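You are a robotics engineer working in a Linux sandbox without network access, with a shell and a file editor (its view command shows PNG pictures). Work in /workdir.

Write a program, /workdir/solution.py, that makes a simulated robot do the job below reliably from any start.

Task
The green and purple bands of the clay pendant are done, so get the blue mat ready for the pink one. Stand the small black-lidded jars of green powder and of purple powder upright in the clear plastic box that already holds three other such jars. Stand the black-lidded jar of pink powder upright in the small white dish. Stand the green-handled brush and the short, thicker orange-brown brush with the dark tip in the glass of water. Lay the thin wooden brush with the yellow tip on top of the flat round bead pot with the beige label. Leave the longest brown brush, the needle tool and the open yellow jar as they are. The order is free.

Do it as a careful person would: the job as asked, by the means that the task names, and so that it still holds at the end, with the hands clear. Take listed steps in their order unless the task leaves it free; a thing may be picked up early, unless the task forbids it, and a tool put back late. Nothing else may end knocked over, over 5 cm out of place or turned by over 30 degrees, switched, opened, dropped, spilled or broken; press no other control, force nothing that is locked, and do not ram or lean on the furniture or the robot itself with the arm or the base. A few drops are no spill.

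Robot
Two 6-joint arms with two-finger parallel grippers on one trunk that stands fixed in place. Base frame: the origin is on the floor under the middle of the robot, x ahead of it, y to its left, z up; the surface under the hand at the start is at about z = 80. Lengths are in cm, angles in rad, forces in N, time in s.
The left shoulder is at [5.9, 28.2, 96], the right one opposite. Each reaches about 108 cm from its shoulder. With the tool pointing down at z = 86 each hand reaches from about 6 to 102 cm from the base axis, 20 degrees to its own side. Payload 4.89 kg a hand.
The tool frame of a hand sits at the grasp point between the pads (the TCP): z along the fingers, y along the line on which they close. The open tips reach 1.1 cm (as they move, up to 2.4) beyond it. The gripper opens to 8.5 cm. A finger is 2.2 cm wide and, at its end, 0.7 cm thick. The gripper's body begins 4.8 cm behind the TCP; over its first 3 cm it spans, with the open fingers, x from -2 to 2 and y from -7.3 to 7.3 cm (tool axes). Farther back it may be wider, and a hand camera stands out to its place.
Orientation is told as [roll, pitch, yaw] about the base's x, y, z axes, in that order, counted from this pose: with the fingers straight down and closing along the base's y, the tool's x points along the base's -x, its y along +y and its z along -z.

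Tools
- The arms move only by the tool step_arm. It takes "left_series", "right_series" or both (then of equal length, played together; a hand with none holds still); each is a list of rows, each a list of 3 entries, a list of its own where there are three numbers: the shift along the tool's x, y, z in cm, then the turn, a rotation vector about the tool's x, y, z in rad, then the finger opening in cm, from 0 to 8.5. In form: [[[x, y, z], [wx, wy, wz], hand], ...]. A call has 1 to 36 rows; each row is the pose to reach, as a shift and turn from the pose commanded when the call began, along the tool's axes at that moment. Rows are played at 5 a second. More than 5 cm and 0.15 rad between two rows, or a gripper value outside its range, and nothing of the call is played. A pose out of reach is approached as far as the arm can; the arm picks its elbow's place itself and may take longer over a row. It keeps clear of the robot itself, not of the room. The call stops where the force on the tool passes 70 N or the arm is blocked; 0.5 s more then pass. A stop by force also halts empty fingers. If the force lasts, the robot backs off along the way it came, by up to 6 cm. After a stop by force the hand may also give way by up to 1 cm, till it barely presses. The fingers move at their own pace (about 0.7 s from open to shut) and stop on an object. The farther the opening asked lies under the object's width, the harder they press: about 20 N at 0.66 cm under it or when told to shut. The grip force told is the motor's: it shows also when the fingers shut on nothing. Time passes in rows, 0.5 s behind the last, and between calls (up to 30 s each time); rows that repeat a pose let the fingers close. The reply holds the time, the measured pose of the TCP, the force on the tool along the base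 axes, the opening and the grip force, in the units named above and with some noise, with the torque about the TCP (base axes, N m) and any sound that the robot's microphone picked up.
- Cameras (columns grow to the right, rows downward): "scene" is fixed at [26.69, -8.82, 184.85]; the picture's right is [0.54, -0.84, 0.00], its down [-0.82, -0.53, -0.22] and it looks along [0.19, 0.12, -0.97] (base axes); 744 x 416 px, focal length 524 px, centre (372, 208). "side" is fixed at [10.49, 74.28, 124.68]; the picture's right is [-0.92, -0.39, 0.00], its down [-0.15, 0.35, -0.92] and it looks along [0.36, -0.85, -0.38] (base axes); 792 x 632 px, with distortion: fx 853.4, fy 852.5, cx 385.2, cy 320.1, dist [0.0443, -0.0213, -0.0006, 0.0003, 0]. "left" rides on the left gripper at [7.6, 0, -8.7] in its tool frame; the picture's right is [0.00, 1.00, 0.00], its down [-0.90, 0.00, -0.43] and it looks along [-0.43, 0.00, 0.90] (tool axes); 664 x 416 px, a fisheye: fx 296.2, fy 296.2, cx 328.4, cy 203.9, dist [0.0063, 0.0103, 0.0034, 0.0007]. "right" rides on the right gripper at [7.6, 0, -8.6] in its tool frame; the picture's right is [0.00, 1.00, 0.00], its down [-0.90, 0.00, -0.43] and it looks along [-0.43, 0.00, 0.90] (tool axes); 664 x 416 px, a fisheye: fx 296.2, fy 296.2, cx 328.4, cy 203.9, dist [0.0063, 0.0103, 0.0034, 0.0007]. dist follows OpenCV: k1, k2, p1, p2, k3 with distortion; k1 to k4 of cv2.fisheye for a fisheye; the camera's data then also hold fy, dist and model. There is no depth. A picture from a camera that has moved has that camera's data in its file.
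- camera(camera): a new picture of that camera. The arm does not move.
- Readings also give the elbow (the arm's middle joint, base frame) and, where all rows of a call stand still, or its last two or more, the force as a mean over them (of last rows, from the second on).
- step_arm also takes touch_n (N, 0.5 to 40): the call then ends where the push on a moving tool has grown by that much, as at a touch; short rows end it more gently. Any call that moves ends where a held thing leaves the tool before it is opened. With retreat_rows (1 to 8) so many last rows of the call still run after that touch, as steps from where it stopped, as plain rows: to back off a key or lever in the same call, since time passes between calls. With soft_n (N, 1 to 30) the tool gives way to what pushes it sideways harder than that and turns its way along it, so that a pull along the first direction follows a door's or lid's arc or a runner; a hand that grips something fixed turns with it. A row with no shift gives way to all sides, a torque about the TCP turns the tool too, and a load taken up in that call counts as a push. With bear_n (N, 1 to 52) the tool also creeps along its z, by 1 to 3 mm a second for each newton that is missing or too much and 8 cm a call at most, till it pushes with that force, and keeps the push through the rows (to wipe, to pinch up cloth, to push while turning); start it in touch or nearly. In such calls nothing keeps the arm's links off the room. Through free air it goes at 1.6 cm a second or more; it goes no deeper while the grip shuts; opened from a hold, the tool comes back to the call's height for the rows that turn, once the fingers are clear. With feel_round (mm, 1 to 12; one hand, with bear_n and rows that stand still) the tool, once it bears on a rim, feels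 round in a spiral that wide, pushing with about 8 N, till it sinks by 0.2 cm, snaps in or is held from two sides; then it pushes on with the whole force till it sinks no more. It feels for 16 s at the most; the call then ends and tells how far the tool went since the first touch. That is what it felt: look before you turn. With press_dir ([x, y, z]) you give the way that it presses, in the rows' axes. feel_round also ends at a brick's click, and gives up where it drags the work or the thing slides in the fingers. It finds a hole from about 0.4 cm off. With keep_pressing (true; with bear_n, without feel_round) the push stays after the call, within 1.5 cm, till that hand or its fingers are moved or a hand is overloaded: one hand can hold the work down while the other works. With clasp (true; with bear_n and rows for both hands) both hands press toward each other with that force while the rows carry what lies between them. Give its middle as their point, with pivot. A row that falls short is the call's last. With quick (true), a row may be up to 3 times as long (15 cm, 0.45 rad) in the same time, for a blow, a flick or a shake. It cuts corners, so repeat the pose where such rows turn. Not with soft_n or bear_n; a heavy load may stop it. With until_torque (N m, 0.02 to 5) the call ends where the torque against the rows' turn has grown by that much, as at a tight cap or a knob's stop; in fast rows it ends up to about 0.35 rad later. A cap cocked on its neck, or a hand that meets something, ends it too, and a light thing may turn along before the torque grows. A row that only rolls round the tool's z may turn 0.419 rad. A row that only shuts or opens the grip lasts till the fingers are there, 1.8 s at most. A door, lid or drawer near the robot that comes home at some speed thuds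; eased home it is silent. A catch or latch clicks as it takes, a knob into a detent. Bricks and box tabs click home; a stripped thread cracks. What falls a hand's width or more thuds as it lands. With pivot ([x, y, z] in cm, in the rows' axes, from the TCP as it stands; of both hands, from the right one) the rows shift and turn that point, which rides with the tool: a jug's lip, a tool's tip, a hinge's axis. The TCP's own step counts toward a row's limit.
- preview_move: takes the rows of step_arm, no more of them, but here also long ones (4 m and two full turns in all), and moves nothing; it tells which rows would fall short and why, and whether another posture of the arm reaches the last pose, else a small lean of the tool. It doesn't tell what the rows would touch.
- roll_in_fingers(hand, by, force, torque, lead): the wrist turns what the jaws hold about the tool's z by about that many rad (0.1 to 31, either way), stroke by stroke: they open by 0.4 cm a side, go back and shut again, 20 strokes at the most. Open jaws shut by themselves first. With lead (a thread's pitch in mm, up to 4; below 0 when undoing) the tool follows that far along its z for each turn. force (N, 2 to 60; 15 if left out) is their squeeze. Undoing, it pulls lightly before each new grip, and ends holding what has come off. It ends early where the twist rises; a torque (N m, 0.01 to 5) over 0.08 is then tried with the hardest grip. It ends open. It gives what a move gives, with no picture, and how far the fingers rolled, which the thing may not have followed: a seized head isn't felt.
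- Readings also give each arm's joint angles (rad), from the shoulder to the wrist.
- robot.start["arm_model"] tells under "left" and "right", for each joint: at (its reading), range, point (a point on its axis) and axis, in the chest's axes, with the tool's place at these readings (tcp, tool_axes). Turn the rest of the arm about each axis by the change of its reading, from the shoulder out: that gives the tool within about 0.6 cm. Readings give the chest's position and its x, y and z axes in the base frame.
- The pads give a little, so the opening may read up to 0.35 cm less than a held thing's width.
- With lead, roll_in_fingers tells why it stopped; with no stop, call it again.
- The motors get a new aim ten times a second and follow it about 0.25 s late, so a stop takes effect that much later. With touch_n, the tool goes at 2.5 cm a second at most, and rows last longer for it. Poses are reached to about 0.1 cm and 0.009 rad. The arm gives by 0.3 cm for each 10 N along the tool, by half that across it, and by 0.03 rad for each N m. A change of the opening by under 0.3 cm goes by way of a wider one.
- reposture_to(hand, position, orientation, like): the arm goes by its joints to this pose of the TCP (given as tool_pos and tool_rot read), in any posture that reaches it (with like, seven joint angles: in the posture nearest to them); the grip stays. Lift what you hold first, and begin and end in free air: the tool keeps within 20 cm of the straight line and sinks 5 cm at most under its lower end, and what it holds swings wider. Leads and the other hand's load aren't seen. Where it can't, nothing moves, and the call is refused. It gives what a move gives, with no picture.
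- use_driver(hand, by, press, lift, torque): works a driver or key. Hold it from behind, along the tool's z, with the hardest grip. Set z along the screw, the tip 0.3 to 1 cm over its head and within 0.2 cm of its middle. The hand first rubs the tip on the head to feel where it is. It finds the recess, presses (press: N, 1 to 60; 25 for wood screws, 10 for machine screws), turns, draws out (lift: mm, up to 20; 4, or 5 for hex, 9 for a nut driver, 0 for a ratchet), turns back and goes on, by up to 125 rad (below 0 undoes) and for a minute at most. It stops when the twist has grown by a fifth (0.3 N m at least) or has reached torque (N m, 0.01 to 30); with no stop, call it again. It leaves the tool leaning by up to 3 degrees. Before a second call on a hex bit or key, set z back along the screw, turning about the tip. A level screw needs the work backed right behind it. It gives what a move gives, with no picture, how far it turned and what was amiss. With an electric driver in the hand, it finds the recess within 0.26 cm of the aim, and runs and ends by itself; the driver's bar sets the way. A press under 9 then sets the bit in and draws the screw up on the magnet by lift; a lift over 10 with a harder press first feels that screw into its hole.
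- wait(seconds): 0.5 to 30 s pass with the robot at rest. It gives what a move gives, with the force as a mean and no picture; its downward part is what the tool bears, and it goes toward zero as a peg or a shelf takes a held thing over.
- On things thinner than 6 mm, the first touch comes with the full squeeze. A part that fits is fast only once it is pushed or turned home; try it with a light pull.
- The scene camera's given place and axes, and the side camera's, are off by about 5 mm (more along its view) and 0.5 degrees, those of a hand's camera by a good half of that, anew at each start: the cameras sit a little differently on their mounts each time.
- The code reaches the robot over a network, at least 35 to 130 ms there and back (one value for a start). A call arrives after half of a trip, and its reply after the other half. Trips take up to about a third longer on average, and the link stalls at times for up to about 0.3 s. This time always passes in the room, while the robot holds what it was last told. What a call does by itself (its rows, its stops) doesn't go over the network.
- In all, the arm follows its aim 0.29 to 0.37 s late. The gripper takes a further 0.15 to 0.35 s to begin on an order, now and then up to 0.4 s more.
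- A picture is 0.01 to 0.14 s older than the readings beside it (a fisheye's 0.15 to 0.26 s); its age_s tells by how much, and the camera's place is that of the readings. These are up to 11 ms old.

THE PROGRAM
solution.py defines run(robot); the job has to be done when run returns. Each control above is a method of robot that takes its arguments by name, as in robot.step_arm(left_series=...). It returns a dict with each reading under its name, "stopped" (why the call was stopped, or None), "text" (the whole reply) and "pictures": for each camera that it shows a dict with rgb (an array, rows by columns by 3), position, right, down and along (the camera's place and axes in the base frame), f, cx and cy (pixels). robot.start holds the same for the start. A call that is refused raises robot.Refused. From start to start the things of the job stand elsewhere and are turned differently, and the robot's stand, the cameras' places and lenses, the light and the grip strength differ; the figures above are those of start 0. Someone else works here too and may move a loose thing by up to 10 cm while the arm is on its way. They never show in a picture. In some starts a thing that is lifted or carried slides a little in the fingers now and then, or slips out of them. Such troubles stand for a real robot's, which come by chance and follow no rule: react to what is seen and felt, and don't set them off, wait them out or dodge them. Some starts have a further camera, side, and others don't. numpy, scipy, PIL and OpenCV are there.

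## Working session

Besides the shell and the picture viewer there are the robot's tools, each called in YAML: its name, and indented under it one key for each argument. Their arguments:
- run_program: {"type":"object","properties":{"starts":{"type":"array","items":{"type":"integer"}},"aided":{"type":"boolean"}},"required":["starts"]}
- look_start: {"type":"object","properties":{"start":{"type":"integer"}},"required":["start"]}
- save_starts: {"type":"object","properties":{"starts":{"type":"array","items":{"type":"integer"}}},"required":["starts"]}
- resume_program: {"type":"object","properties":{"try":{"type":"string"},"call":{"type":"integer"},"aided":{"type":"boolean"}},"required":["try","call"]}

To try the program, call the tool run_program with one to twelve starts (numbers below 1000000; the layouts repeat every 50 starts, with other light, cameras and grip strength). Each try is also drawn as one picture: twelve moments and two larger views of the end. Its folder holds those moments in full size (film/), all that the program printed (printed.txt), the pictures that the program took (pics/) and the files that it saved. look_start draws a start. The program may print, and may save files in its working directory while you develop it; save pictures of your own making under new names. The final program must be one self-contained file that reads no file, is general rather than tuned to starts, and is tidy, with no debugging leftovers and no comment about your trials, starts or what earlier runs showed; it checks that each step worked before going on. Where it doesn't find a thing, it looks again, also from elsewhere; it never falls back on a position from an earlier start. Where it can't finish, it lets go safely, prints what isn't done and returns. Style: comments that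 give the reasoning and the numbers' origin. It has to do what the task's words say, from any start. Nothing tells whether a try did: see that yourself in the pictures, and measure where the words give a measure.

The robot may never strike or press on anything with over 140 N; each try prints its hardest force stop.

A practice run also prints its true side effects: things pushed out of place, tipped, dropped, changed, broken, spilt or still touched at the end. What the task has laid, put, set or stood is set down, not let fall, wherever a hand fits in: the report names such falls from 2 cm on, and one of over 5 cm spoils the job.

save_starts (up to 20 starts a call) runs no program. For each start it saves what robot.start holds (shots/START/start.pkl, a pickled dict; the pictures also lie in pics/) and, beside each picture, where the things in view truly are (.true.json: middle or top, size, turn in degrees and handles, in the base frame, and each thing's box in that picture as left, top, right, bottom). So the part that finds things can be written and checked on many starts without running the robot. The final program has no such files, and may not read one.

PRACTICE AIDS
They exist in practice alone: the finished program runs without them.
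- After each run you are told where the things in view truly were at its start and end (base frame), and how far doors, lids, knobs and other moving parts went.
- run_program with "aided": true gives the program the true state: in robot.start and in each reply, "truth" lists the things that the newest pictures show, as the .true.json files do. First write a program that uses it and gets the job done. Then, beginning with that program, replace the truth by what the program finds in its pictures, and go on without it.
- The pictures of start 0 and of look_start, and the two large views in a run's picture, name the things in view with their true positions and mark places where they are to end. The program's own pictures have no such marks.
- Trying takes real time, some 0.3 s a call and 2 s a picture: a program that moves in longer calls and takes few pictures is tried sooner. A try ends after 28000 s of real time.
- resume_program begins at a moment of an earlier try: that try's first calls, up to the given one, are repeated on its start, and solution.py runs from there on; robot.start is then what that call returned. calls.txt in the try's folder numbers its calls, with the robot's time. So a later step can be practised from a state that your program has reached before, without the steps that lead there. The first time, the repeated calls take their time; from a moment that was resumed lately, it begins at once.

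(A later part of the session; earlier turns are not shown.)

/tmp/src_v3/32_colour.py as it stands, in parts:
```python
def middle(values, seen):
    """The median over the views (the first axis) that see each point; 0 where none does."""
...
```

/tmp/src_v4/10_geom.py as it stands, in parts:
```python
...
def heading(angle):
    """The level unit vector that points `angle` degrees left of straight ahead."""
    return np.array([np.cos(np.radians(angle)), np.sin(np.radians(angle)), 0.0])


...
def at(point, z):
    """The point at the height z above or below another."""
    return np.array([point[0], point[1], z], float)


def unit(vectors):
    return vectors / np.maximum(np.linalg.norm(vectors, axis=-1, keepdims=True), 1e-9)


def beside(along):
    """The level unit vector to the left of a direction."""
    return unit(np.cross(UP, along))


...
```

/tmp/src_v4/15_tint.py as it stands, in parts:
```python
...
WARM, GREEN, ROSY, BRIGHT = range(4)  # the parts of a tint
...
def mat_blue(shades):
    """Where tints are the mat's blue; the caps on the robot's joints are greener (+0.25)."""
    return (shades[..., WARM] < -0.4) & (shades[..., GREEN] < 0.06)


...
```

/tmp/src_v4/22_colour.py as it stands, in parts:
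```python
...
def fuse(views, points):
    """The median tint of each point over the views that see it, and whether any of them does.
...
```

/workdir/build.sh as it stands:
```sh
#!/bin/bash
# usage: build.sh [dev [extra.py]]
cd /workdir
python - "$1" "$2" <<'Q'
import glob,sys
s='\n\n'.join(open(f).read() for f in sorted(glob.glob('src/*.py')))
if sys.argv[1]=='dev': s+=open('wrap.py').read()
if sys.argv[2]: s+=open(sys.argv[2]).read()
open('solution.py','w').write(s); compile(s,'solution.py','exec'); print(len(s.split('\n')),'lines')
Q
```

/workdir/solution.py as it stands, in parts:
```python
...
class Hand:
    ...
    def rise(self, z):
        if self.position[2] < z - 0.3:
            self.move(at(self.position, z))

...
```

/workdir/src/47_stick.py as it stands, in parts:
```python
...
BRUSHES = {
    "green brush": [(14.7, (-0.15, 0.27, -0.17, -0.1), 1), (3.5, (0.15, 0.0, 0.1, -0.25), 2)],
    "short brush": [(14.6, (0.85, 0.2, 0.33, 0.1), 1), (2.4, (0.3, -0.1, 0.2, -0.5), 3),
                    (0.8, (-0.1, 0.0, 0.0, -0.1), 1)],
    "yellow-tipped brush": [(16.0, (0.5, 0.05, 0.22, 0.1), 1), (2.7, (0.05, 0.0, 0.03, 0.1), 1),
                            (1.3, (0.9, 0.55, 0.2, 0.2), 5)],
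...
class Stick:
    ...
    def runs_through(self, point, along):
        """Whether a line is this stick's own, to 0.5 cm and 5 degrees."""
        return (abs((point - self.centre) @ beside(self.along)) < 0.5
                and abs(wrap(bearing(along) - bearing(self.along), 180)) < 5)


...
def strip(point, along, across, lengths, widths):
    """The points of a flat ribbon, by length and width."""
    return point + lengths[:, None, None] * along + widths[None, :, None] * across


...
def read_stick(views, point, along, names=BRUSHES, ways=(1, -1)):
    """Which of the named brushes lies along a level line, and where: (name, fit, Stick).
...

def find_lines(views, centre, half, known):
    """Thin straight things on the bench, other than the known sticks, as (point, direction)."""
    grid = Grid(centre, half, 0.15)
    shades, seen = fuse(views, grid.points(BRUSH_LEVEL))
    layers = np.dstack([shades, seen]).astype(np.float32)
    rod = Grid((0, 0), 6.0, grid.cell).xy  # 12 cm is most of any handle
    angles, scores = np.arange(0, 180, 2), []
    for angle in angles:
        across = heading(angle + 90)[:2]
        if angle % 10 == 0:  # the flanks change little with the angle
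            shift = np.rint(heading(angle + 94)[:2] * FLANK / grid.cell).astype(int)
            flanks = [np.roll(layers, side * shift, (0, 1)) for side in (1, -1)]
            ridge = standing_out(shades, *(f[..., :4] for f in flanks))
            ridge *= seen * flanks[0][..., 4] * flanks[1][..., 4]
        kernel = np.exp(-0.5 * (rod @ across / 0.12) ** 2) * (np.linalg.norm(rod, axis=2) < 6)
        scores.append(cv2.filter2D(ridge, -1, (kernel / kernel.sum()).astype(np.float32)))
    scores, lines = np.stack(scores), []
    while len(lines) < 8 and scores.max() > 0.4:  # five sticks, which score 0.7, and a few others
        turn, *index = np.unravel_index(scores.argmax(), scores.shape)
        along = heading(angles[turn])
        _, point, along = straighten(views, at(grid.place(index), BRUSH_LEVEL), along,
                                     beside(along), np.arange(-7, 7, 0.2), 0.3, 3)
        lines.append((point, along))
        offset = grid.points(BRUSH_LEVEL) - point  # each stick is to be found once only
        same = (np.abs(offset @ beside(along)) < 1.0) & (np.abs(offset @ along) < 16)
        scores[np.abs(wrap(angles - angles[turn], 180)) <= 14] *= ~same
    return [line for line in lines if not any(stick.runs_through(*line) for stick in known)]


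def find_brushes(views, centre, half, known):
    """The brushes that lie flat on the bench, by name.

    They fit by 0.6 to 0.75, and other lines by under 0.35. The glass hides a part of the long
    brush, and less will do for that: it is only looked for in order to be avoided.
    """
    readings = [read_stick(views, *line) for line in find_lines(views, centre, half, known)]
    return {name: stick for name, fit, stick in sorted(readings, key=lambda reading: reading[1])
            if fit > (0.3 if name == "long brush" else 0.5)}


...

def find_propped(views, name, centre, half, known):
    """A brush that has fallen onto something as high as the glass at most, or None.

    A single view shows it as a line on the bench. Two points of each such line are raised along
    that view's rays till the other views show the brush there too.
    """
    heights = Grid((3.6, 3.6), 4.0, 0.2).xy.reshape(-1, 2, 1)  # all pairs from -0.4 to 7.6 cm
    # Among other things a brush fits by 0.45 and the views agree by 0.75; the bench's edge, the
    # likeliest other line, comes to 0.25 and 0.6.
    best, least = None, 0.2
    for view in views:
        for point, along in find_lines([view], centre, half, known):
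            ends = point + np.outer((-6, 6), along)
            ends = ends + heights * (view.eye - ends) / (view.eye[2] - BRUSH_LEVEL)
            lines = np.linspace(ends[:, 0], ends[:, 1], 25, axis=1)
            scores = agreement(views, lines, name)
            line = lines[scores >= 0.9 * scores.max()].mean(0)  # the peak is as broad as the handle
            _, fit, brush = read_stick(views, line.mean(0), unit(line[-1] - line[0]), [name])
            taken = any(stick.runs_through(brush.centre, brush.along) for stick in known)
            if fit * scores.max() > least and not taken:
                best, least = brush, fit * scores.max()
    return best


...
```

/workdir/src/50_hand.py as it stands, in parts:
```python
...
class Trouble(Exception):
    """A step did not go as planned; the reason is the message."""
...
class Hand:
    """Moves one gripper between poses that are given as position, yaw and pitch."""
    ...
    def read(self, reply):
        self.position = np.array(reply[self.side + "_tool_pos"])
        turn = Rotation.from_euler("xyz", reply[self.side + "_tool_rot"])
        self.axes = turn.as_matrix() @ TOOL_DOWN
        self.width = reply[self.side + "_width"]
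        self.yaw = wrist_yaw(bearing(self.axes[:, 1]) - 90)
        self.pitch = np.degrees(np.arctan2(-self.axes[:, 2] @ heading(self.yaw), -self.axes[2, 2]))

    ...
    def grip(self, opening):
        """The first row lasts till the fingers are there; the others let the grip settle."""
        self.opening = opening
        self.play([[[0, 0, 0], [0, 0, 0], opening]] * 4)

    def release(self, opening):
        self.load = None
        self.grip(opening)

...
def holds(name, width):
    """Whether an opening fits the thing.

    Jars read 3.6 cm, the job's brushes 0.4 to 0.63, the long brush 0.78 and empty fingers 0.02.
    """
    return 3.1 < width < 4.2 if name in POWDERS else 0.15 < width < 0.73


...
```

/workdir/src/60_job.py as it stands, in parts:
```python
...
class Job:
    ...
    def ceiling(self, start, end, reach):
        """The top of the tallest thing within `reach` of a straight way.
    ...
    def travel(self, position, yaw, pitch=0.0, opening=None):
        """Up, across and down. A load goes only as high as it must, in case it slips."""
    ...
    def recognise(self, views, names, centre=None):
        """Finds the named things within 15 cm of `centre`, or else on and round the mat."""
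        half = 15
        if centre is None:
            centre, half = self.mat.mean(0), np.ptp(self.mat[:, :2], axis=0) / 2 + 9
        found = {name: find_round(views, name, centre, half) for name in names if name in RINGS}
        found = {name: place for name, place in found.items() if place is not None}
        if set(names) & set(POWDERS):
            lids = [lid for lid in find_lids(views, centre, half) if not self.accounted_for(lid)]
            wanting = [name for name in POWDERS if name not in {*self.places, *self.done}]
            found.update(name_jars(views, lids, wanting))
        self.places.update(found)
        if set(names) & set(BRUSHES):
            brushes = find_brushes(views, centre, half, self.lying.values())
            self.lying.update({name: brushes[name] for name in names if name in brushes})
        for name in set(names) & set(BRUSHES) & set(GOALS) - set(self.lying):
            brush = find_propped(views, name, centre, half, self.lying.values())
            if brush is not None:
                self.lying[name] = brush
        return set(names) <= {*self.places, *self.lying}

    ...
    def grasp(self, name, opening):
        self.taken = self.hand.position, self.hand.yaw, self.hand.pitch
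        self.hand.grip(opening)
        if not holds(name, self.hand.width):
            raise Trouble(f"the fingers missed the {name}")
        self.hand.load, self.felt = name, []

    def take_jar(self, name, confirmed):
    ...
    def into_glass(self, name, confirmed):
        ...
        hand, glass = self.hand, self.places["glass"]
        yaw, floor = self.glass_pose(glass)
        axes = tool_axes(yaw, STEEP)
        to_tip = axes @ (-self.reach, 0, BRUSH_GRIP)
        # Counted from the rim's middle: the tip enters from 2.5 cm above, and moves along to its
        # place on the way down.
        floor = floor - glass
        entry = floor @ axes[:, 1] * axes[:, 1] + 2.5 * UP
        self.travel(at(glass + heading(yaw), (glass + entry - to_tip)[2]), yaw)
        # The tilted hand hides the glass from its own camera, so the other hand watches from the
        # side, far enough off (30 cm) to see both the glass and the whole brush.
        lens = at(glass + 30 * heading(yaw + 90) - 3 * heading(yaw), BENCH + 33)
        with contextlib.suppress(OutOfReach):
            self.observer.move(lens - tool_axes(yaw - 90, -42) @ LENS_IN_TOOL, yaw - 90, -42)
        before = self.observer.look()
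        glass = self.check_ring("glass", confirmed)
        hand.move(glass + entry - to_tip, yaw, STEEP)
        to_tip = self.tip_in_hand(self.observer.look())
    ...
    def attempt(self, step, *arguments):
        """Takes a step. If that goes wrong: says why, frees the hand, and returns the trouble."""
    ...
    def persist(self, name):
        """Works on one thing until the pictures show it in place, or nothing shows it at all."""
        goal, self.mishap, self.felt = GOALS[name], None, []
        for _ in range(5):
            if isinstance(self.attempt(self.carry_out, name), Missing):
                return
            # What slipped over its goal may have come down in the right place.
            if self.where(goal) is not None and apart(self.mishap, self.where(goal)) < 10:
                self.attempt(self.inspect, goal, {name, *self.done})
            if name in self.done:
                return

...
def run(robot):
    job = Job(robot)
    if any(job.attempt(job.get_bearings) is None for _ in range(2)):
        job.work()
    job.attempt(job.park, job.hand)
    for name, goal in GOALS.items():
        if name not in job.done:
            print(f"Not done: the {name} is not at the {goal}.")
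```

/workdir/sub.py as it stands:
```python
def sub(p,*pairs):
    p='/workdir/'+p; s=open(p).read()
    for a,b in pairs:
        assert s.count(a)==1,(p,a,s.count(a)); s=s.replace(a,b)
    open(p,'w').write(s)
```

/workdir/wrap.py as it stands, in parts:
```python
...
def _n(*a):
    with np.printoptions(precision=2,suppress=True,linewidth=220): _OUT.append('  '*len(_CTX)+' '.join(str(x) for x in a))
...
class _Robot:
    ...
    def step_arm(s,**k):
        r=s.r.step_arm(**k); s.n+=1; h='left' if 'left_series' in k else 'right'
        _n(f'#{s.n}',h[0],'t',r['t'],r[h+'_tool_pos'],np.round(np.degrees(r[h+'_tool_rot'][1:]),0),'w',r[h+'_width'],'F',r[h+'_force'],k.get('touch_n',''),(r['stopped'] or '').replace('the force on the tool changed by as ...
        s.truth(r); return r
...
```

```bash
cd /workdir && python - <<'Q'
from sub import sub
sub('src/47_stick.py',
('''def find_lines(views, centre, half, known):
''','''def bench_edge(views, point, along):
    """Whether a line is the strip of steel between the mat and the drop to the dark floor.

    That is dark along nearly all of one side, and a brush along a third of it at most.
    """
    sides = strip(point, along, beside(along), np.arange(-6, 6, 0.5), np.array([-1.0, 1.0]))
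    shades, seen = fuse(views, sides)
    dark = (shades[..., BRIGHT] < -0.35) & ~mat_blue(shades)
    return (dark.sum(0) > 0.55 * seen.sum(0)).any()


def find_lines(views, centre, half, known):
'''),
('''    return [line for line in lines if not any(stick.runs_through(*line) for stick in known)]
''','''    return [line for line in lines
            if not bench_edge(views, *line) and not any(s.runs_through(*line) for s in known)]
'''),
('''    They fit by 0.6 to 0.75, and other lines by under 0.35. The glass hides a part of the long
    brush, and less will do for that: it is only looked for in order to be avoided.
''','''    They fit by 0.6 to 0.75, and other lines by under 0.35. The long brush and the needle tool
    are partly hidden, and less will do for them: they are only looked for in order to be avoided.
'''),
('''(0.3 if name == "long brush" else 0.5)''','''(0.3 if name in ("long brush", "needle tool") else 0.5)'''),
('''def find_propped(views, name, centre, half, known):
    """A brush that has fallen onto something as high as the glass at most, or None.

    A single view shows it as a line on the bench. Two points of each such line are raised along
    that view's rays till the other views show the brush there too.
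''','''def find_propped(views, name, centre, half, known, loose):
    """A brush that has fallen onto something as high as the glass at most, or None.

    A single view shows it as a line on the bench. Two points of each such line are raised along
    that view's rays till the other views show the brush there too. It has to fit better than
    any other of the `loose` brushes, whose places are not known either.
'''),
('''    # Among other things a brush fits by 0.45 and the views agree by 0.75; the bench's edge, the
    # likeliest other line, comes to 0.25 and 0.6.
''','''    # Among other things a brush fits by 0.45 and the views agree by 0.75; other lines come to
    # 0.25 and 0.6.
'''),
('''            _, fit, brush = read_stick(views, line.mean(0), unit(line[-1] - line[0]), [name])
            taken = any(stick.runs_through(brush.centre, brush.along) for stick in known)
            if fit * scores.max() > least and not taken:
''','''            which, fit, brush = read_stick(views, line.mean(0), unit(line[-1] - line[0]), loose)
            if (which == name and fit * scores.max() > least
                    and not any(stick.runs_through(brush.centre, brush.along) for stick in known)):
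'''))
sub('src/60_job.py',
('''            brush = find_propped(views, name, centre, half, self.lying.values())
''','''            loose = [other for other in BRUSHES
                     if other == name or other not in {*self.lying, *self.standing}]
            brush = find_propped(views, name, centre, half, self.lying.values(), loose)
'''),
('''        self.taken = self.hand.position, self.hand.yaw, self.hand.pitch
        self.hand.grip(opening)
        if not holds(name, self.hand.width):
            raise Trouble(f"the fingers missed the {name}")
        self.hand.load, self.felt = name, []
''','''        hand, wide = self.hand, self.hand.opening
        self.taken = hand.position, hand.yaw, hand.pitch
        hand.grip(opening)
        if not holds(name, hand.width):
            hand.release(wide)  # whatever else the fingers have caught is to stay where it is
            raise Trouble(f"the fingers missed the {name}")
        hand.load, self.felt = name, []
'''),
('''        self.travel(at(glass + heading(yaw), (glass + entry - to_tip)[2]), yaw)
''','''        # The glass stands near the bench's edge; 5 cm beyond it, all the brush is over the mat.
        self.travel(at(glass + 5 * heading(yaw), (glass + entry - to_tip)[2]), yaw)
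'''))
Q
cat > inj4.py <<'Q'

# real drops early in the carry, with some scatter, to exercise the recovery
_dropped=set(); _mv=Hand.move
def _mv2(h,position=None,yaw=None,pitch=None,opening=None,**k):
    if h.load in BRUSHES and h.load not in _dropped and position is not None and position[2]>h.position[2]+4:
        _dropped.add(h.load); rs=np.random.default_rng(int(abs(h.position[0]*1000+h.position[1]*77777)))
        z=rs.uniform(3,9); _mv(h,h.position+(*rs.normal(0,0.8,2),z),h.yaw+rs.normal(0,5))
        _n('DROP',h.load); h.read(h.robot.step_arm(right_series=[[[0,0,0],[0,0,0],h.width+1.5]]*3))
        h.grip(h.opening)
    return _mv(h,position,yaw,pitch,opening,**k)
Hand.move=_mv2
Q
awk 'length>100 {print FILENAME": "FNR": "length}' src/*.py; ./build.sh dev inj4.py
```

```text
1681 lines
```

run_program:
  starts: [120,123,125,126,127,128]
  aided: true

```text
start 120: the program ran to its end; ended at 646 s after 310 calls; force stops 0; side effects: none; picture: runs/026_start120/film.png
truly, at the start (base frame, cm): green mica jar middle [55.0, -8.0, 81.8], turned 35.0 degrees; clear pigment box top [63.9, -25.6, 80.1], turned -116.0 degrees; purple mica jar middle [50.3, 24.9, 81.8], turned 92.0 degrees; pink mica jar middle [55.5, 18.1, 81.8], turned 28.0 degrees; mixing dish top [40.8, 25.1, 80.5], turned 87.0 degrees; thin paint brush middle [42.4, 6.7, 80.4], turned -69.0 degrees; water cup top [39.5, -6.9, 80.6], turned -90.0 degrees; round paint brush middle [36.2, 6.5, 80.4], turned 92.0 degrees; bead pot middle [52.2, 1.6, 80.7], turned 67.0 degrees; short paint brush middle [39.2, 4.5, 80.4], turned -79.0 degrees; green mica jar lid middle [55.0, -8.0, 83.0], turned 35.0 degrees; glitter pot lid middle [47.9, -7.1, 80.9], turned -70.0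 degrees; letter stamp middle [58.4, -4.5, 80.5], turned 174.0 degrees; glitter pot middle [47.9, -7.1, 80.6], turned -70.0 degrees; silver mica jar lid middle [62.3, -22.1, 81.9], turned 163.0 degrees; long paint brush middle [44.9, -10.8, 80.5], turned -7.0 degrees
truly, at the end (base frame, cm): green mica jar middle [67.1, -26.0, 81.8], turned 25.0 degrees; clear pigment box top [63.9, -25.6, 80.1], turned -116.0 degrees; purple mica jar middle [67.0, -21.8, 81.8], turned 141.0 degrees; pink mica jar middle [40.6, 25.2, 82.2], turned 28.0 degrees; mixing dish top [40.8, 25.1, 80.5], turned 87.0 degrees; thin paint brush middle [36.5, -7.4, 88.0], turned -4.0 degrees; water cup top [39.5, -6.9, 80.6], turned -90.0 degrees; round paint brush middle [52.2, 1.2, 81.8], turned 95.0 degrees; bead pot middle [52.2, 1.6, 80.7], turned 67.0 degrees; short paint brush middle [36.7, -6.6, 87.8], turned -2.0 degrees; glaze pot lid middle [53.0, -45.5, 84.3], turned 166.0 degrees; glaze pot middle [53.0, -45.5, 82.3], turned 166.0 degrees; paper wipe middle [41.8, -52.8, 80.6]; clay scrap middle [49.0, -34.4, 84.6], turned 168.0 degrees; clear plastic bag middle [48.8, -34.3, 84.5]; clay scrap middle [48.8, -34.6, 83.9], turned -124.0 degrees
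Trouble: the yellow-tipped brush slipped out of the fingers.
Trouble: the yellow-tipped brush had to be laid in the open first, for a better grip.
Trouble: the short brush slipped out of the fingers.
Trouble: the short brush had to be laid in the open first, for a better grip.
Trouble: the green brush slipped out of the fingers.

start 123: the program ran to its end; ended at 545 s after 259 calls; force stops 0; side effects: none; picture: runs/026_start123/film.png
truly, at the start (base frame, cm): green mica jar middle [55.0, -8.0, 81.8], turned 35.0 degrees; clear pigment box top [63.9, -25.6, 80.1], turned -116.0 degrees; purple mica jar middle [50.3, 24.9, 81.8], turned 92.0 degrees; pink mica jar middle [55.5, 18.1, 81.8], turned 28.0 degrees; mixing dish top [38.6, 25.7, 80.5], turned -103.0 degrees; thin paint brush middle [42.4, 6.7, 80.4], turned -69.0 degrees; water cup top [39.5, -6.9, 80.7], turned -90.0 degrees; round paint brush middle [36.2, 6.5, 80.4], turned 92.0 degrees; bead pot middle [52.2, 1.6, 80.7], turned 67.0 degrees; short paint brush middle [39.2, 4.5, 80.4], turned -79.0 degrees; gold mica jar lid middle [58.8, -26.5, 83.0], turned -13.0 degrees; silver mica jar lid middle [62.3, -22.1, 81.9], turned 163.0 degrees; silver mica jar middle [61.9, -23.3, 81.9], turned 163.0 degrees; copper mica jar lid middle [62.7, -26.5, 81.9], turned -155.0 degrees; copper mica jar middle [63.2, -27.6, 81.9], turned -155.0 degrees; clear plastic box middle [63.9, -25.6, 81.8], turned -116.0 degrees
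truly, at the end (base frame, cm): green mica jar middle [67.0, -25.7, 81.8], turned 26.0 degrees; clear pigment box top [63.9, -25.6, 80.1], turned -116.0 degrees; purple mica jar middle [66.4, -21.2, 81.8], turned 142.0 degrees; pink mica jar middle [38.5, 25.7, 82.2], turned 28.0 degrees; mixing dish top [38.6, 25.7, 80.5], turned -103.0 degrees; thin paint brush middle [36.6, -7.4, 88.0], turned 1.0 degrees; water cup top [39.5, -6.9, 80.6], turned -90.0 degrees; round paint brush middle [52.2, 1.6, 81.8], turned 95.0 degrees; bead pot middle [52.2, 1.6, 80.7], turned 67.0 degrees; short paint brush middle [36.7, -6.7, 87.8], turned 0.0 degrees; glaze pot lid middle [53.0, -45.5, 84.3], turned 166.0 degrees; glaze pot middle [53.0, -45.5, 82.3], turned 166.0 degrees; paper wipe middle [41.8, -52.8, 80.6]; clay scrap middle [49.0, -34.4, 84.6], turned 168.0 degrees; clear plastic bag middle [48.8, -34.3, 84.5]; clay scrap middle [48.8, -34.6, 83.9], turned -124.0 degrees
Trouble: the yellow-tipped brush slipped out of the fingers.
Trouble: the short brush slipped out of the fingers.
Trouble: the green brush slipped out of the fingers.

start 125: the program ran to its end; ended at 975 s after 395 calls; force stops 0; side effects: brush used on the floor; brush used was dropped, not set down; picture: runs/026_start125/film.png
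truly, at the start (base frame, cm): green mica jar middle [55.0, -3.0, 81.8], turned 35.0 degrees; clear pigment box top [63.9, -20.6, 80.1], turned -116.0 degrees; purple mica jar middle [50.3, 29.9, 81.8], turned 92.0 degrees; pink mica jar middle [55.5, 23.1, 81.8], turned 28.0 degrees; mixing dish top [40.9, 30.1, 80.5], turned -2.0 degrees; thin paint brush middle [42.4, 11.7, 80.4], turned -69.0 degrees; water cup top [39.5, -1.9, 80.6], turned -90.0 degrees; round paint brush middle [36.2, 11.5, 80.4], turned 92.0 degrees; bead pot middle [52.2, 6.6, 80.7], turned 67.0 degrees; short paint brush middle [39.2, 9.5, 80.4], turned -79.0 degrees; purple mica jar lid middle [50.3, 29.9, 83.0], turned 92.0 degrees; gold mica jar lid middle [58.8, -21.5, 83.0], turned -13.0 degrees; silver mica jar lid middle [62.3, -17.1, 81.9], turned 163.0 degrees; silver mica jar middle [61.9, -18.3, 81.9], turned 163.0 degrees; copper mica jar lid middle [62.7, -21.5, 81.9], turned -155.0 degrees; gold mica jar middle [58.8, -21.5, 81.8], turned -13.0 degrees
truly, at the end (base frame, cm): green mica jar middle [66.9, -20.9, 81.8], turned 25.0 degrees; clear pigment box top [63.9, -20.6, 80.1], turned -116.0 degrees; purple mica jar middle [66.7, -16.6, 81.8], turned 142.0 degrees; pink mica jar middle [41.0, 30.1, 82.2], turned 27.0 degrees; mixing dish top [40.9, 30.1, 80.5], turned -2.0 degrees; thin paint brush middle [36.5, -1.3, 88.0], turned -1.0 degrees; water cup top [39.4, -2.0, 80.6], turned -90.0 degrees; round paint brush middle [28.0, 6.5, 0.3], turned -51.0 degrees; bead pot middle [52.2, 6.6, 80.7], turned 67.0 degrees; short paint brush middle [36.7, -2.0, 87.8], turned 0.0 degrees; glaze pot lid middle [53.0, -40.5, 84.3], turned 166.0 degrees; paper wipe middle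 [41.8, -47.8, 80.6]; glaze pot middle [53.0, -40.5, 82.3], turned 166.0 degrees; round clay blank middle [41.8, -59.2, 80.7], turned -90.0 degrees; baking tile middle [45.0, -62.5, 80.3], turned -87.0 degrees; clay scrap middle [49.0, -29.4, 84.6], turned 168.0 degrees
Trouble: the yellow-tipped brush slipped out of the fingers.
Trouble: the yellow-tipped brush is not to be seen.
Trouble: the short brush slipped out of the fingers.
Trouble: the short brush had to be laid in the open first, for a better grip.
Trouble: the green brush slipped out of the fingers.
Trouble: the yellow-tipped brush is not to be seen.
Trouble: the yellow-tipped brush is not to be seen.
Not done: the yellow-tipped brush is not at the bead pot.

start 126: the program ran to its end; ended at 901 s after 368 calls; force stops 0; side effects: brush used on the floor; brush used was dropped, not set down; picture: runs/026_start126/film.png
truly, at the start (base frame, cm): green mica jar middle [55.0, -3.0, 81.8], turned 35.0 degrees; clear pigment box top [63.9, -20.6, 80.1], turned -116.0 degrees; purple mica jar middle [50.3, 29.9, 81.8], turned 92.0 degrees; pink mica jar middle [55.5, 23.1, 81.8], turned 28.0 degrees; mixing dish top [41.1, 30.5, 80.5], turned -90.0 degrees; thin paint brush middle [42.4, 11.7, 80.4], turned -69.0 degrees; water cup top [39.5, -1.9, 80.6], turned -90.0 degrees; round paint brush middle [36.2, 11.5, 80.4], turned 92.0 degrees; bead pot middle [52.2, 6.6, 80.7], turned 67.0 degrees; short paint brush middle [39.2, 9.5, 80.4], turned -79.0 degrees; gold mica jar lid middle [58.8, -21.5, 83.0], turned -13.0 degrees; silver mica jar lid middle [62.3, -17.1, 81.9], turned 163.0 degrees; silver mica jar middle [61.9, -18.3, 81.9], turned 163.0 degrees; copper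 mica jar lid middle [62.7, -21.5, 81.9], turned -155.0 degrees; copper mica jar middle [63.2, -22.6, 81.9], turned -155.0 degrees; clear plastic box middle [63.9, -20.6, 81.8], turned -116.0 degrees
truly, at the end (base frame, cm): green mica jar middle [67.1, -20.8, 81.8], turned 26.0 degrees; clear pigment box top [63.9, -20.6, 80.1], turned -116.0 degrees; purple mica jar middle [67.0, -16.6, 81.8], turned 156.0 degrees; pink mica jar middle [41.0, 30.5, 82.2], turned 28.0 degrees; mixing dish top [41.1, 30.5, 80.5], turned -90.0 degrees; thin paint brush middle [36.6, -1.3, 88.0], turned 0.0 degrees; water cup top [39.5, -1.9, 80.6], turned -90.0 degrees; round paint brush middle [20.5, 49.4, 0.3], turned -71.0 degrees; bead pot middle [52.2, 6.6, 80.7], turned 67.0 degrees; short paint brush middle [36.7, -1.9, 87.8], turned -1.0 degrees; glaze pot lid middle [53.0, -40.5, 84.3], turned 166.0 degrees; paper wipe middle [41.8, -47.8, 80.6]; glaze pot middle [53.0, -40.5, 82.3], turned 166.0 degrees; round clay blank middle [41.8, -59.2, 80.7], turned -90.0 degrees; baking tile middle [45.0, -62.5, 80.3], turned -87.0 degrees; clay scrap middle [49.0, -29.4, 84.6], turned 168.0 degrees
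Trouble: the yellow-tipped brush slipped out of the fingers.
Trouble: the yellow-tipped brush is not to be seen.
Trouble: the short brush slipped out of the fingers.
Trouble: the green brush slipped out of the fingers.
Trouble: the yellow-tipped brush is not to be seen.
Trouble: the yellow-tipped brush is not to be seen.
Not done: the yellow-tipped brush is not at the bead pot.

start 127: the program ran to its end; ended at 584 s after 281 calls; force stops 0; side effects: none; picture: runs/026_start127/film.png
truly, at the start (base frame, cm): green mica jar middle [65.0, -8.0, 81.8], turned 35.0 degrees; clear pigment box top [73.9, -25.7, 80.1], turned -116.0 degrees; purple mica jar middle [60.3, 24.9, 81.8], turned 92.0 degrees; pink mica jar middle [65.5, 18.1, 81.8], turned 28.0 degrees; mixing dish top [49.6, 25.9, 80.5], turned 110.0 degrees; thin paint brush middle [52.4, 6.7, 80.4], turned -69.0 degrees; water cup top [49.5, -6.9, 80.7], turned -90.0 degrees; round paint brush middle [46.2, 6.5, 80.4], turned 92.0 degrees; bead pot middle [62.2, 1.6, 80.7], turned 67.0 degrees; short paint brush middle [49.2, 4.5, 80.4], turned -79.0 degrees; purple mica jar lid middle [60.3, 24.9, 83.0], turned 92.0 degrees; brush water glass middle [49.5, -6.8, 83.9], turned -90.0 degrees; mixing dish middle [49.6, 25.9, 81.5], turned 110.0 degrees; green mica jar lid middle [65.0, -8.0, 83.0], turned 35.0 degrees; long paint brush middle [54.9, -10.8, 80.5], turned -7.0 degrees; pink mica jar lid middle [65.5, 18.1, 83.0], turned 28.0 degrees
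truly, at the end (base frame, cm): green mica jar middle [77.0, -25.8, 81.8], turned 25.0 degrees; clear pigment box top [73.9, -25.6, 80.1], turned -116.0 degrees; purple mica jar middle [76.7, -21.5, 81.8], turned 142.0 degrees; pink mica jar middle [49.6, 25.9, 82.2], turned 28.0 degrees; mixing dish top [49.6, 25.9, 80.5], turned 110.0 degrees; thin paint brush middle [46.9, -8.5, 88.1], turned 17.0 degrees; water cup top [49.5, -6.9, 80.6], turned -90.0 degrees; round paint brush middle [62.2, 1.6, 81.8], turned 95.0 degrees; bead pot middle [62.2, 1.6, 80.7], turned 67.0 degrees; short paint brush middle [46.7, -6.7, 87.8], turned 1.0 degrees; paper wipe middle [51.8, -52.8, 80.6]; glaze pot lid middle [63.0, -45.5, 84.3], turned 166.0 degrees; clay scrap middle [59.0, -34.4, 84.6], turned 168.0 degrees; clear plastic bag middle [58.8, -34.3, 84.5]; round clay blank middle [51.8, -64.2, 80.7], turned -90.0 degrees; clay scrap middle [58.8, -34.6, 83.9], turned -124.0 degrees
Trouble: the yellow-tipped brush slipped out of the fingers.
Trouble: the short brush slipped out of the fingers.
Trouble: the short brush had to be laid in the open first, for a better grip.
Trouble: the green brush slipped out of the fingers.

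start 128: the program ran to its end; ended at 628 s after 288 calls; force stops 0; side effects: none; picture: runs/026_start128/film.png
truly, at the start (base frame, cm): green mica jar middle [65.0, -8.0, 81.8], turned 35.0 degrees; clear pigment box top [73.9, -25.7, 80.1], turned -116.0 degrees; purple mica jar middle [60.3, 24.9, 81.8], turned 92.0 degrees; pink mica jar middle [65.5, 18.1, 81.8], turned 28.0 degrees; mixing dish top [51.4, 25.6, 80.5], turned 178.0 degrees; thin paint brush middle [52.4, 6.7, 80.4], turned -69.0 degrees; water cup top [49.5, -6.9, 80.6], turned -90.0 degrees; round paint brush middle [46.2, 6.5, 80.4], turned 92.0 degrees; bead pot middle [62.2, 1.6, 80.7], turned 67.0 degrees; short paint brush middle [49.2, 4.5, 80.4], turned -79.0 degrees; green mica jar lid middle [65.0, -8.0, 83.0], turned 35.0 degrees; gold mica jar lid middle [68.8, -26.5, 83.0], turned -13.0 degrees; clay scrap middle [59.0, -34.4, 84.6], turned 168.0 degrees; long paint brush middle [54.9, -10.8, 80.5], turned -7.0 degrees; clear plastic bag middle [58.8, -34.3, 84.5]; purple mica jar lid middle [60.3, 24.9, 83.0], turned 92.0 degrees
truly, at the end (base frame, cm): green mica jar middle [77.1, -25.9, 81.8], turned 26.0 degrees; clear pigment box top [73.9, -25.6, 80.1], turned -116.0 degrees; purple mica jar middle [76.5, -21.5, 81.8], turned 142.0 degrees; pink mica jar middle [51.3, 25.7, 82.2], turned 29.0 degrees; mixing dish top [51.4, 25.6, 80.5], turned 178.0 degrees; thin paint brush middle [46.6, -6.1, 88.0], turned -2.0 degrees; water cup top [49.5, -6.9, 80.6], turned -90.0 degrees; round paint brush middle [62.2, 1.7, 81.8], turned 95.0 degrees; bead pot middle [62.2, 1.6, 80.7], turned 67.0 degrees; short paint brush middle [46.7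, -6.8, 87.8], turned -1.0 degrees; paper wipe middle [51.8, -52.8, 80.6]; glaze pot lid middle [63.0, -45.5, 84.3], turned 166.0 degrees; clay scrap middle [59.0, -34.4, 84.6], turned 168.0 degrees; round clay blank middle [51.8, -64.2, 80.7], turned -90.0 degrees; clear plastic bag middle [58.8, -34.3, 84.5]; clay scrap middle [58.8, -34.6, 83.9], turned -124.0 degrees
Trouble: the yellow-tipped brush slipped out of the fingers.
Trouble: the short brush slipped out of the fingers.
Trouble: the green brush slipped out of the fingers.
Trouble: the green brush slipped out of the fingers.
Trouble: the green brush slipped out of the fingers.
```

```bash
cd /workdir && grep -A400 -m1 "DROP green" runs/026_start128/trace.txt | sed 's/^ *//' | grep -B7 -A0 "^! .*slipped" | grep "^#\|^!\|TRUTH\|grip_point" | sed 's/ F \[.*\]//' | cut -c1-110 | tail -16; echo; grep -A400 -m1 "DROP yellow" runs/025_start119/trace.txt | sed 's/^ *//' | grep -B8 "^! .*yellow.*slipped" | grep "^#\|^!\|TRUTH\|grip_point" | sed 's/ F \[.*\]//' | cut -c1-110 | tail -18
```

```text
#195 r t 418.3 [52.11, 6.42, 85.97] [ -0. -71.] w 2.01   
TRUTH thin paint brush [52.4  5.7 80.4] yaw -71.0 tilt 0
#196 r t 420.3 [52.11, 6.42, 85.97] [ -0. -71.] w 0.0   
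! into_glass Trouble('the green brush slipped out of the fingers')
#211 r t 452.9 [51.83, 7.16, 82.53] [  0. -71.] w 1.83 4  6 : TOUCH 
#212 r t 455.2 [51.81, 7.03, 82.56] [  0. -71.] w 0.48   
TRUTH thin paint brush [52.3  5.6 80.4] yaw -70.0 tilt 3
#213 r t 457.4 [51.97, 7.27, 96.44] [  0. -71.] w 0.0   8 : the held thing left the tool 
TRUTH thin paint brush [52.3  5.7 80.4] yaw -70.0 tilt 0
! into_glass Trouble('the green brush slipped out of the fingers')
#225 r t 484.5 [51.77, 7.34, 82.54] [  0. -70.] w 1.81 4  5 : TOUCH 
#226 r t 486.9 [51.82, 7.39, 82.56] [  0. -70.] w 0.48   
TRUTH thin paint brush [52.4  5.7 80.4] yaw -70.0 tilt 4
#227 r t 489.5 [51.68, 7.36, 99.87] [  0. -70.] w 0.0   8 : the held thing left the tool 
TRUTH thin paint brush [51.9  6.2 80.4] yaw -70.0 tilt 0
! into_glass Trouble('the green brush slipped out of the fingers')

#152 r t 327.5 [54.13, 23.55, 91.49] [ 0. 99.] w 1.98   
TRUTH thin paint brush [47.   6.6 80.4] yaw -69.0 tilt 90
TRUTH round paint brush [47.1 11.5 80.7] yaw 98.0 tilt 138
#153 r t 329.6 [54.14, 23.54, 91.55] [ 0. 99.] w 0.01   
! take_brush Trouble('the yellow-tipped brush slipped out of the fingers')
#180 r t 382.6 [57.37, 1.67, 91.73] [-0. 98.] w 0.48   
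TRUTH round paint brush [57.1  3.8 89.4] yaw 98.0 tilt 172
#181 r t 387.7 [55.62, 2.61, 91.77] [ -0. -25.] w 0.45   
TRUTH round paint brush [57.6  1.7 89.4] yaw -25.0 tilt 171
#182 r t 389.0 [55.57, 2.54, 90.91] [ -0. -25.] w 0.0 4  3 : the held thing left the tool 
TRUTH round paint brush [60.2  5.1 81.5] yaw -26.0 tilt 89
! onto_pot Trouble('the yellow-tipped brush slipped out of the fingers')
```

```bash
cd /workdir && python - <<'Q'
from sub import sub
sub('src/60_job.py',
('''    job.attempt(job.park, job.hand)
''','''    job.attempt(job.let_go)
    job.attempt(job.park, job.hand)
'''))
Q
cp -r src /tmp/src_v5; ./build.sh && awk 'length>100' solution.py | wc -l; grep -n -i "truth\|trial\|\btried\b\|pickle\|open(\|debug\|\bruns\b\|\bstarts\b\|imwrite\|TODO" solution.py; python - <<'Q'
import ast,collections,re
s=open('/workdir/solution.py').read(); t=ast.parse(s)
names=collections.Counter()
for n in ast.walk(t):
    if isinstance(n,ast.Name) and isinstance(n.ctx,ast.Load): names[n.id]+=1
    if isinstance(n,ast.Attribute) and isinstance(n.ctx,ast.Load): names[n.attr]+=1
for n in ast.walk(t):
    if isinstance(n,ast.FunctionDef):
        st={x.id for x in ast.walk(n) if isinstance(x,ast.Name) and isinstance(x.ctx,ast.Store)}|{a.arg for a in n.args.args}
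        ld={x.id for x in ast.walk(n) if isinstance(x,ast.Name) and isinstance(x.ctx,ast.Load)}
        if st-ld-{'_','self'}: print('unused local',n.name,st-ld-{'_','self'})
        if not names[n.name] and n.name not in('__init__','run'): print('unused def',n.name)
print(len(re.findall(r'\n\n\n\n',s)),'triple blanks')
Q
sed -n '/def take_brush/,/^    # Setting down/p' solution.py
```

```text
1604 lines
0
748:    """How well each row of points runs along the named brush's handle in all the views at once.
793:    Such a brush runs from a point of the glass's floor through a point inside its rim. Pairs
794:    of those points are tried all round, and the best are varied in ever smaller steps.
1251:            tried = sum(np.exp(-(apart(point, place) / 2.5) ** 2) for place in self.felt)
1253:            return (min(gap(distance), 1.0) - 6 * crossed - 4 * tried - 3 * covered
0 triple blanks
    def take_brush(self, name, confirmed):
        """Grips a brush with the camera on the side of its butt, so that the tip can point down."""
        hand, brush = self.hand, self.lying[name]
        # For the glass, 10 cm from the tip keeps the fingers over the rim, 7 cm above its floor.
        wanted = (10, 13) if GOALS[name] == "glass" else (8, 12)
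        point = brush.behind_tip(np.mean(wanted))
        level = max(point[2] + 10, self.ceiling(point, point, 12) + 3)
        self.travel(at(point, level), wrist_yaw(bearing(brush.along)), opening=5)
        view = hand.look()
        close_up = find_brush_again([view], name, brush)
        if close_up is None and not confirmed:
            raise Trouble(f"the {name} does not show under the hand")
        brush = self.lying[name] = close_up or brush
        self.reach = self.grip_point(view, name, wanted)
        point, yaw = brush.behind_tip(self.reach), wrist_yaw(bearing(brush.along))
        down = tool_axes(yaw, brush.slope)[:, 2]
        # The brushes lie close together, so the fingers open by no more than 1.8 cm.
        level = max(level, self.ceiling(hand.position, point, 9) + 3)
        hand.rise(level)
        hand.move(at(point - 3 * down, level), yaw, brush.slope, opening=1.8)
        # So thin a thing is only held well with the fingertips right down on the mat. If they stop
        # a radius short of that, they are on something else and would only catch its top.
        if not hand.move(point - (BRUSH_GRIP + 0.8) * down, pace=1.0, touch=5):
            hand.move(point - (BRUSH_GRIP - 0.5) * down, pace=0.3, touch=4)
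        self.felt.append(point)
        if (point - hand.position) @ down > BRUSH_GRIP + BRUSH_RADIUS:
            raise Trouble(f"the fingers do not get down round the {name}")
        self.grasp(name, 0.0)
        del self.lying[name]
        self.standing.pop(name, None)
        if "glass" in self.places:  # it widens upward, so a brush close to it is drawn away first
            away = min((brush.points - self.places["glass"]) * (1, 1, 0), key=np.linalg.norm)
            short = RINGS["glass"].radius + 1.3 - np.linalg.norm(away)
            if short > 0:
                hand.move(hand.position + short * unit(away) + 1.5 * UP, pace=1.0)
        if not wanted[0] <= self.reach <= wanted[1]:
            brush = self.open_place(name, [self.reach, np.mean(wanted)])
            self.set_down(brush.behind_tip(self.reach) + BRUSH_GRIP * UP,
                          wrist_yaw(bearing(brush.along)), 0.0)
            raise Trouble(f"the {name} had to be laid in the open first, for a better grip")

    def fetch(self, name):
        """Takes a thing, after finding it anew if the last step went wrong."""
        if self.hand.load:  # opening the fingers for the next thing would drop it
            self.let_go()
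        goal, self.taken, self.hand.lean = GOALS[name], None, 0.0
        anew = self.mishap is not None or name not in {*self.places, *self.lying}
        if anew:
            self.search(name, self.mishap)
        # The brush will overhang the pot, so a fresh look has to show what is round that.
        if self.where(goal) is None or goal == "bead pot":
            self.locate(goal)
        (self.take_jar if name in POWDERS else self.take_brush)(name, confirmed=anew)

    # Setting down. Each way first checks from above that the goal has not been moved.
```

```bash
cd /workdir && python - <<'Q'
from sub import sub
sub('src/60_job.py',
('''        # For the glass, 10 cm from the tip keeps the fingers over the rim, 7 cm above its floor.
''','''        # For the glass, 10 cm from the tip keeps the fingers over the rim, 7 cm above its floor.
        # For the pot, they have to be over its lid, within 2 cm of the brush's middle.
'''),
('''        # The brushes lie close together, so the fingers open by no more than 1.8 cm.
        level = max(level, self.ceiling(hand.position, point, 9) + 3)
        hand.rise(level)
''','''        level = max(level, self.ceiling(hand.position, point, 9) + 3)
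        hand.rise(level)
        # The brushes lie close together, so the fingers open by no more than 1.8 cm.
'''),
('''        """Works on one thing until the pictures show it in place, or nothing shows it at all."""
''','''        """Works on one thing until the pictures show it in place, or nothing shows it at all.

        A slip can take three attempts to make good, if the thing has to be laid in the open.
        """
'''))
Q
./build.sh && awk 'length>100' solution.py | wc -l && grep -c "_LOG\|_mv2\|_gp2" solution.py; md5sum solution.py; tail -14 solution.py
```

```text
1608 lines
0
0
bfa191111340afde72c27f331e138db3  solution.py
                self.attempt(self.inspect, goal, GOALS)
            if self.done == set(GOALS):
                return


def run(robot):
    job = Job(robot)
    if any(job.attempt(job.get_bearings) is None for _ in range(2)):
        job.work()
    job.attempt(job.let_go)
    job.attempt(job.park, job.hand)
    for name, goal in GOALS.items():
        if name not in job.done:
            print(f"Not done: the {name} is not at the {goal}.")
```

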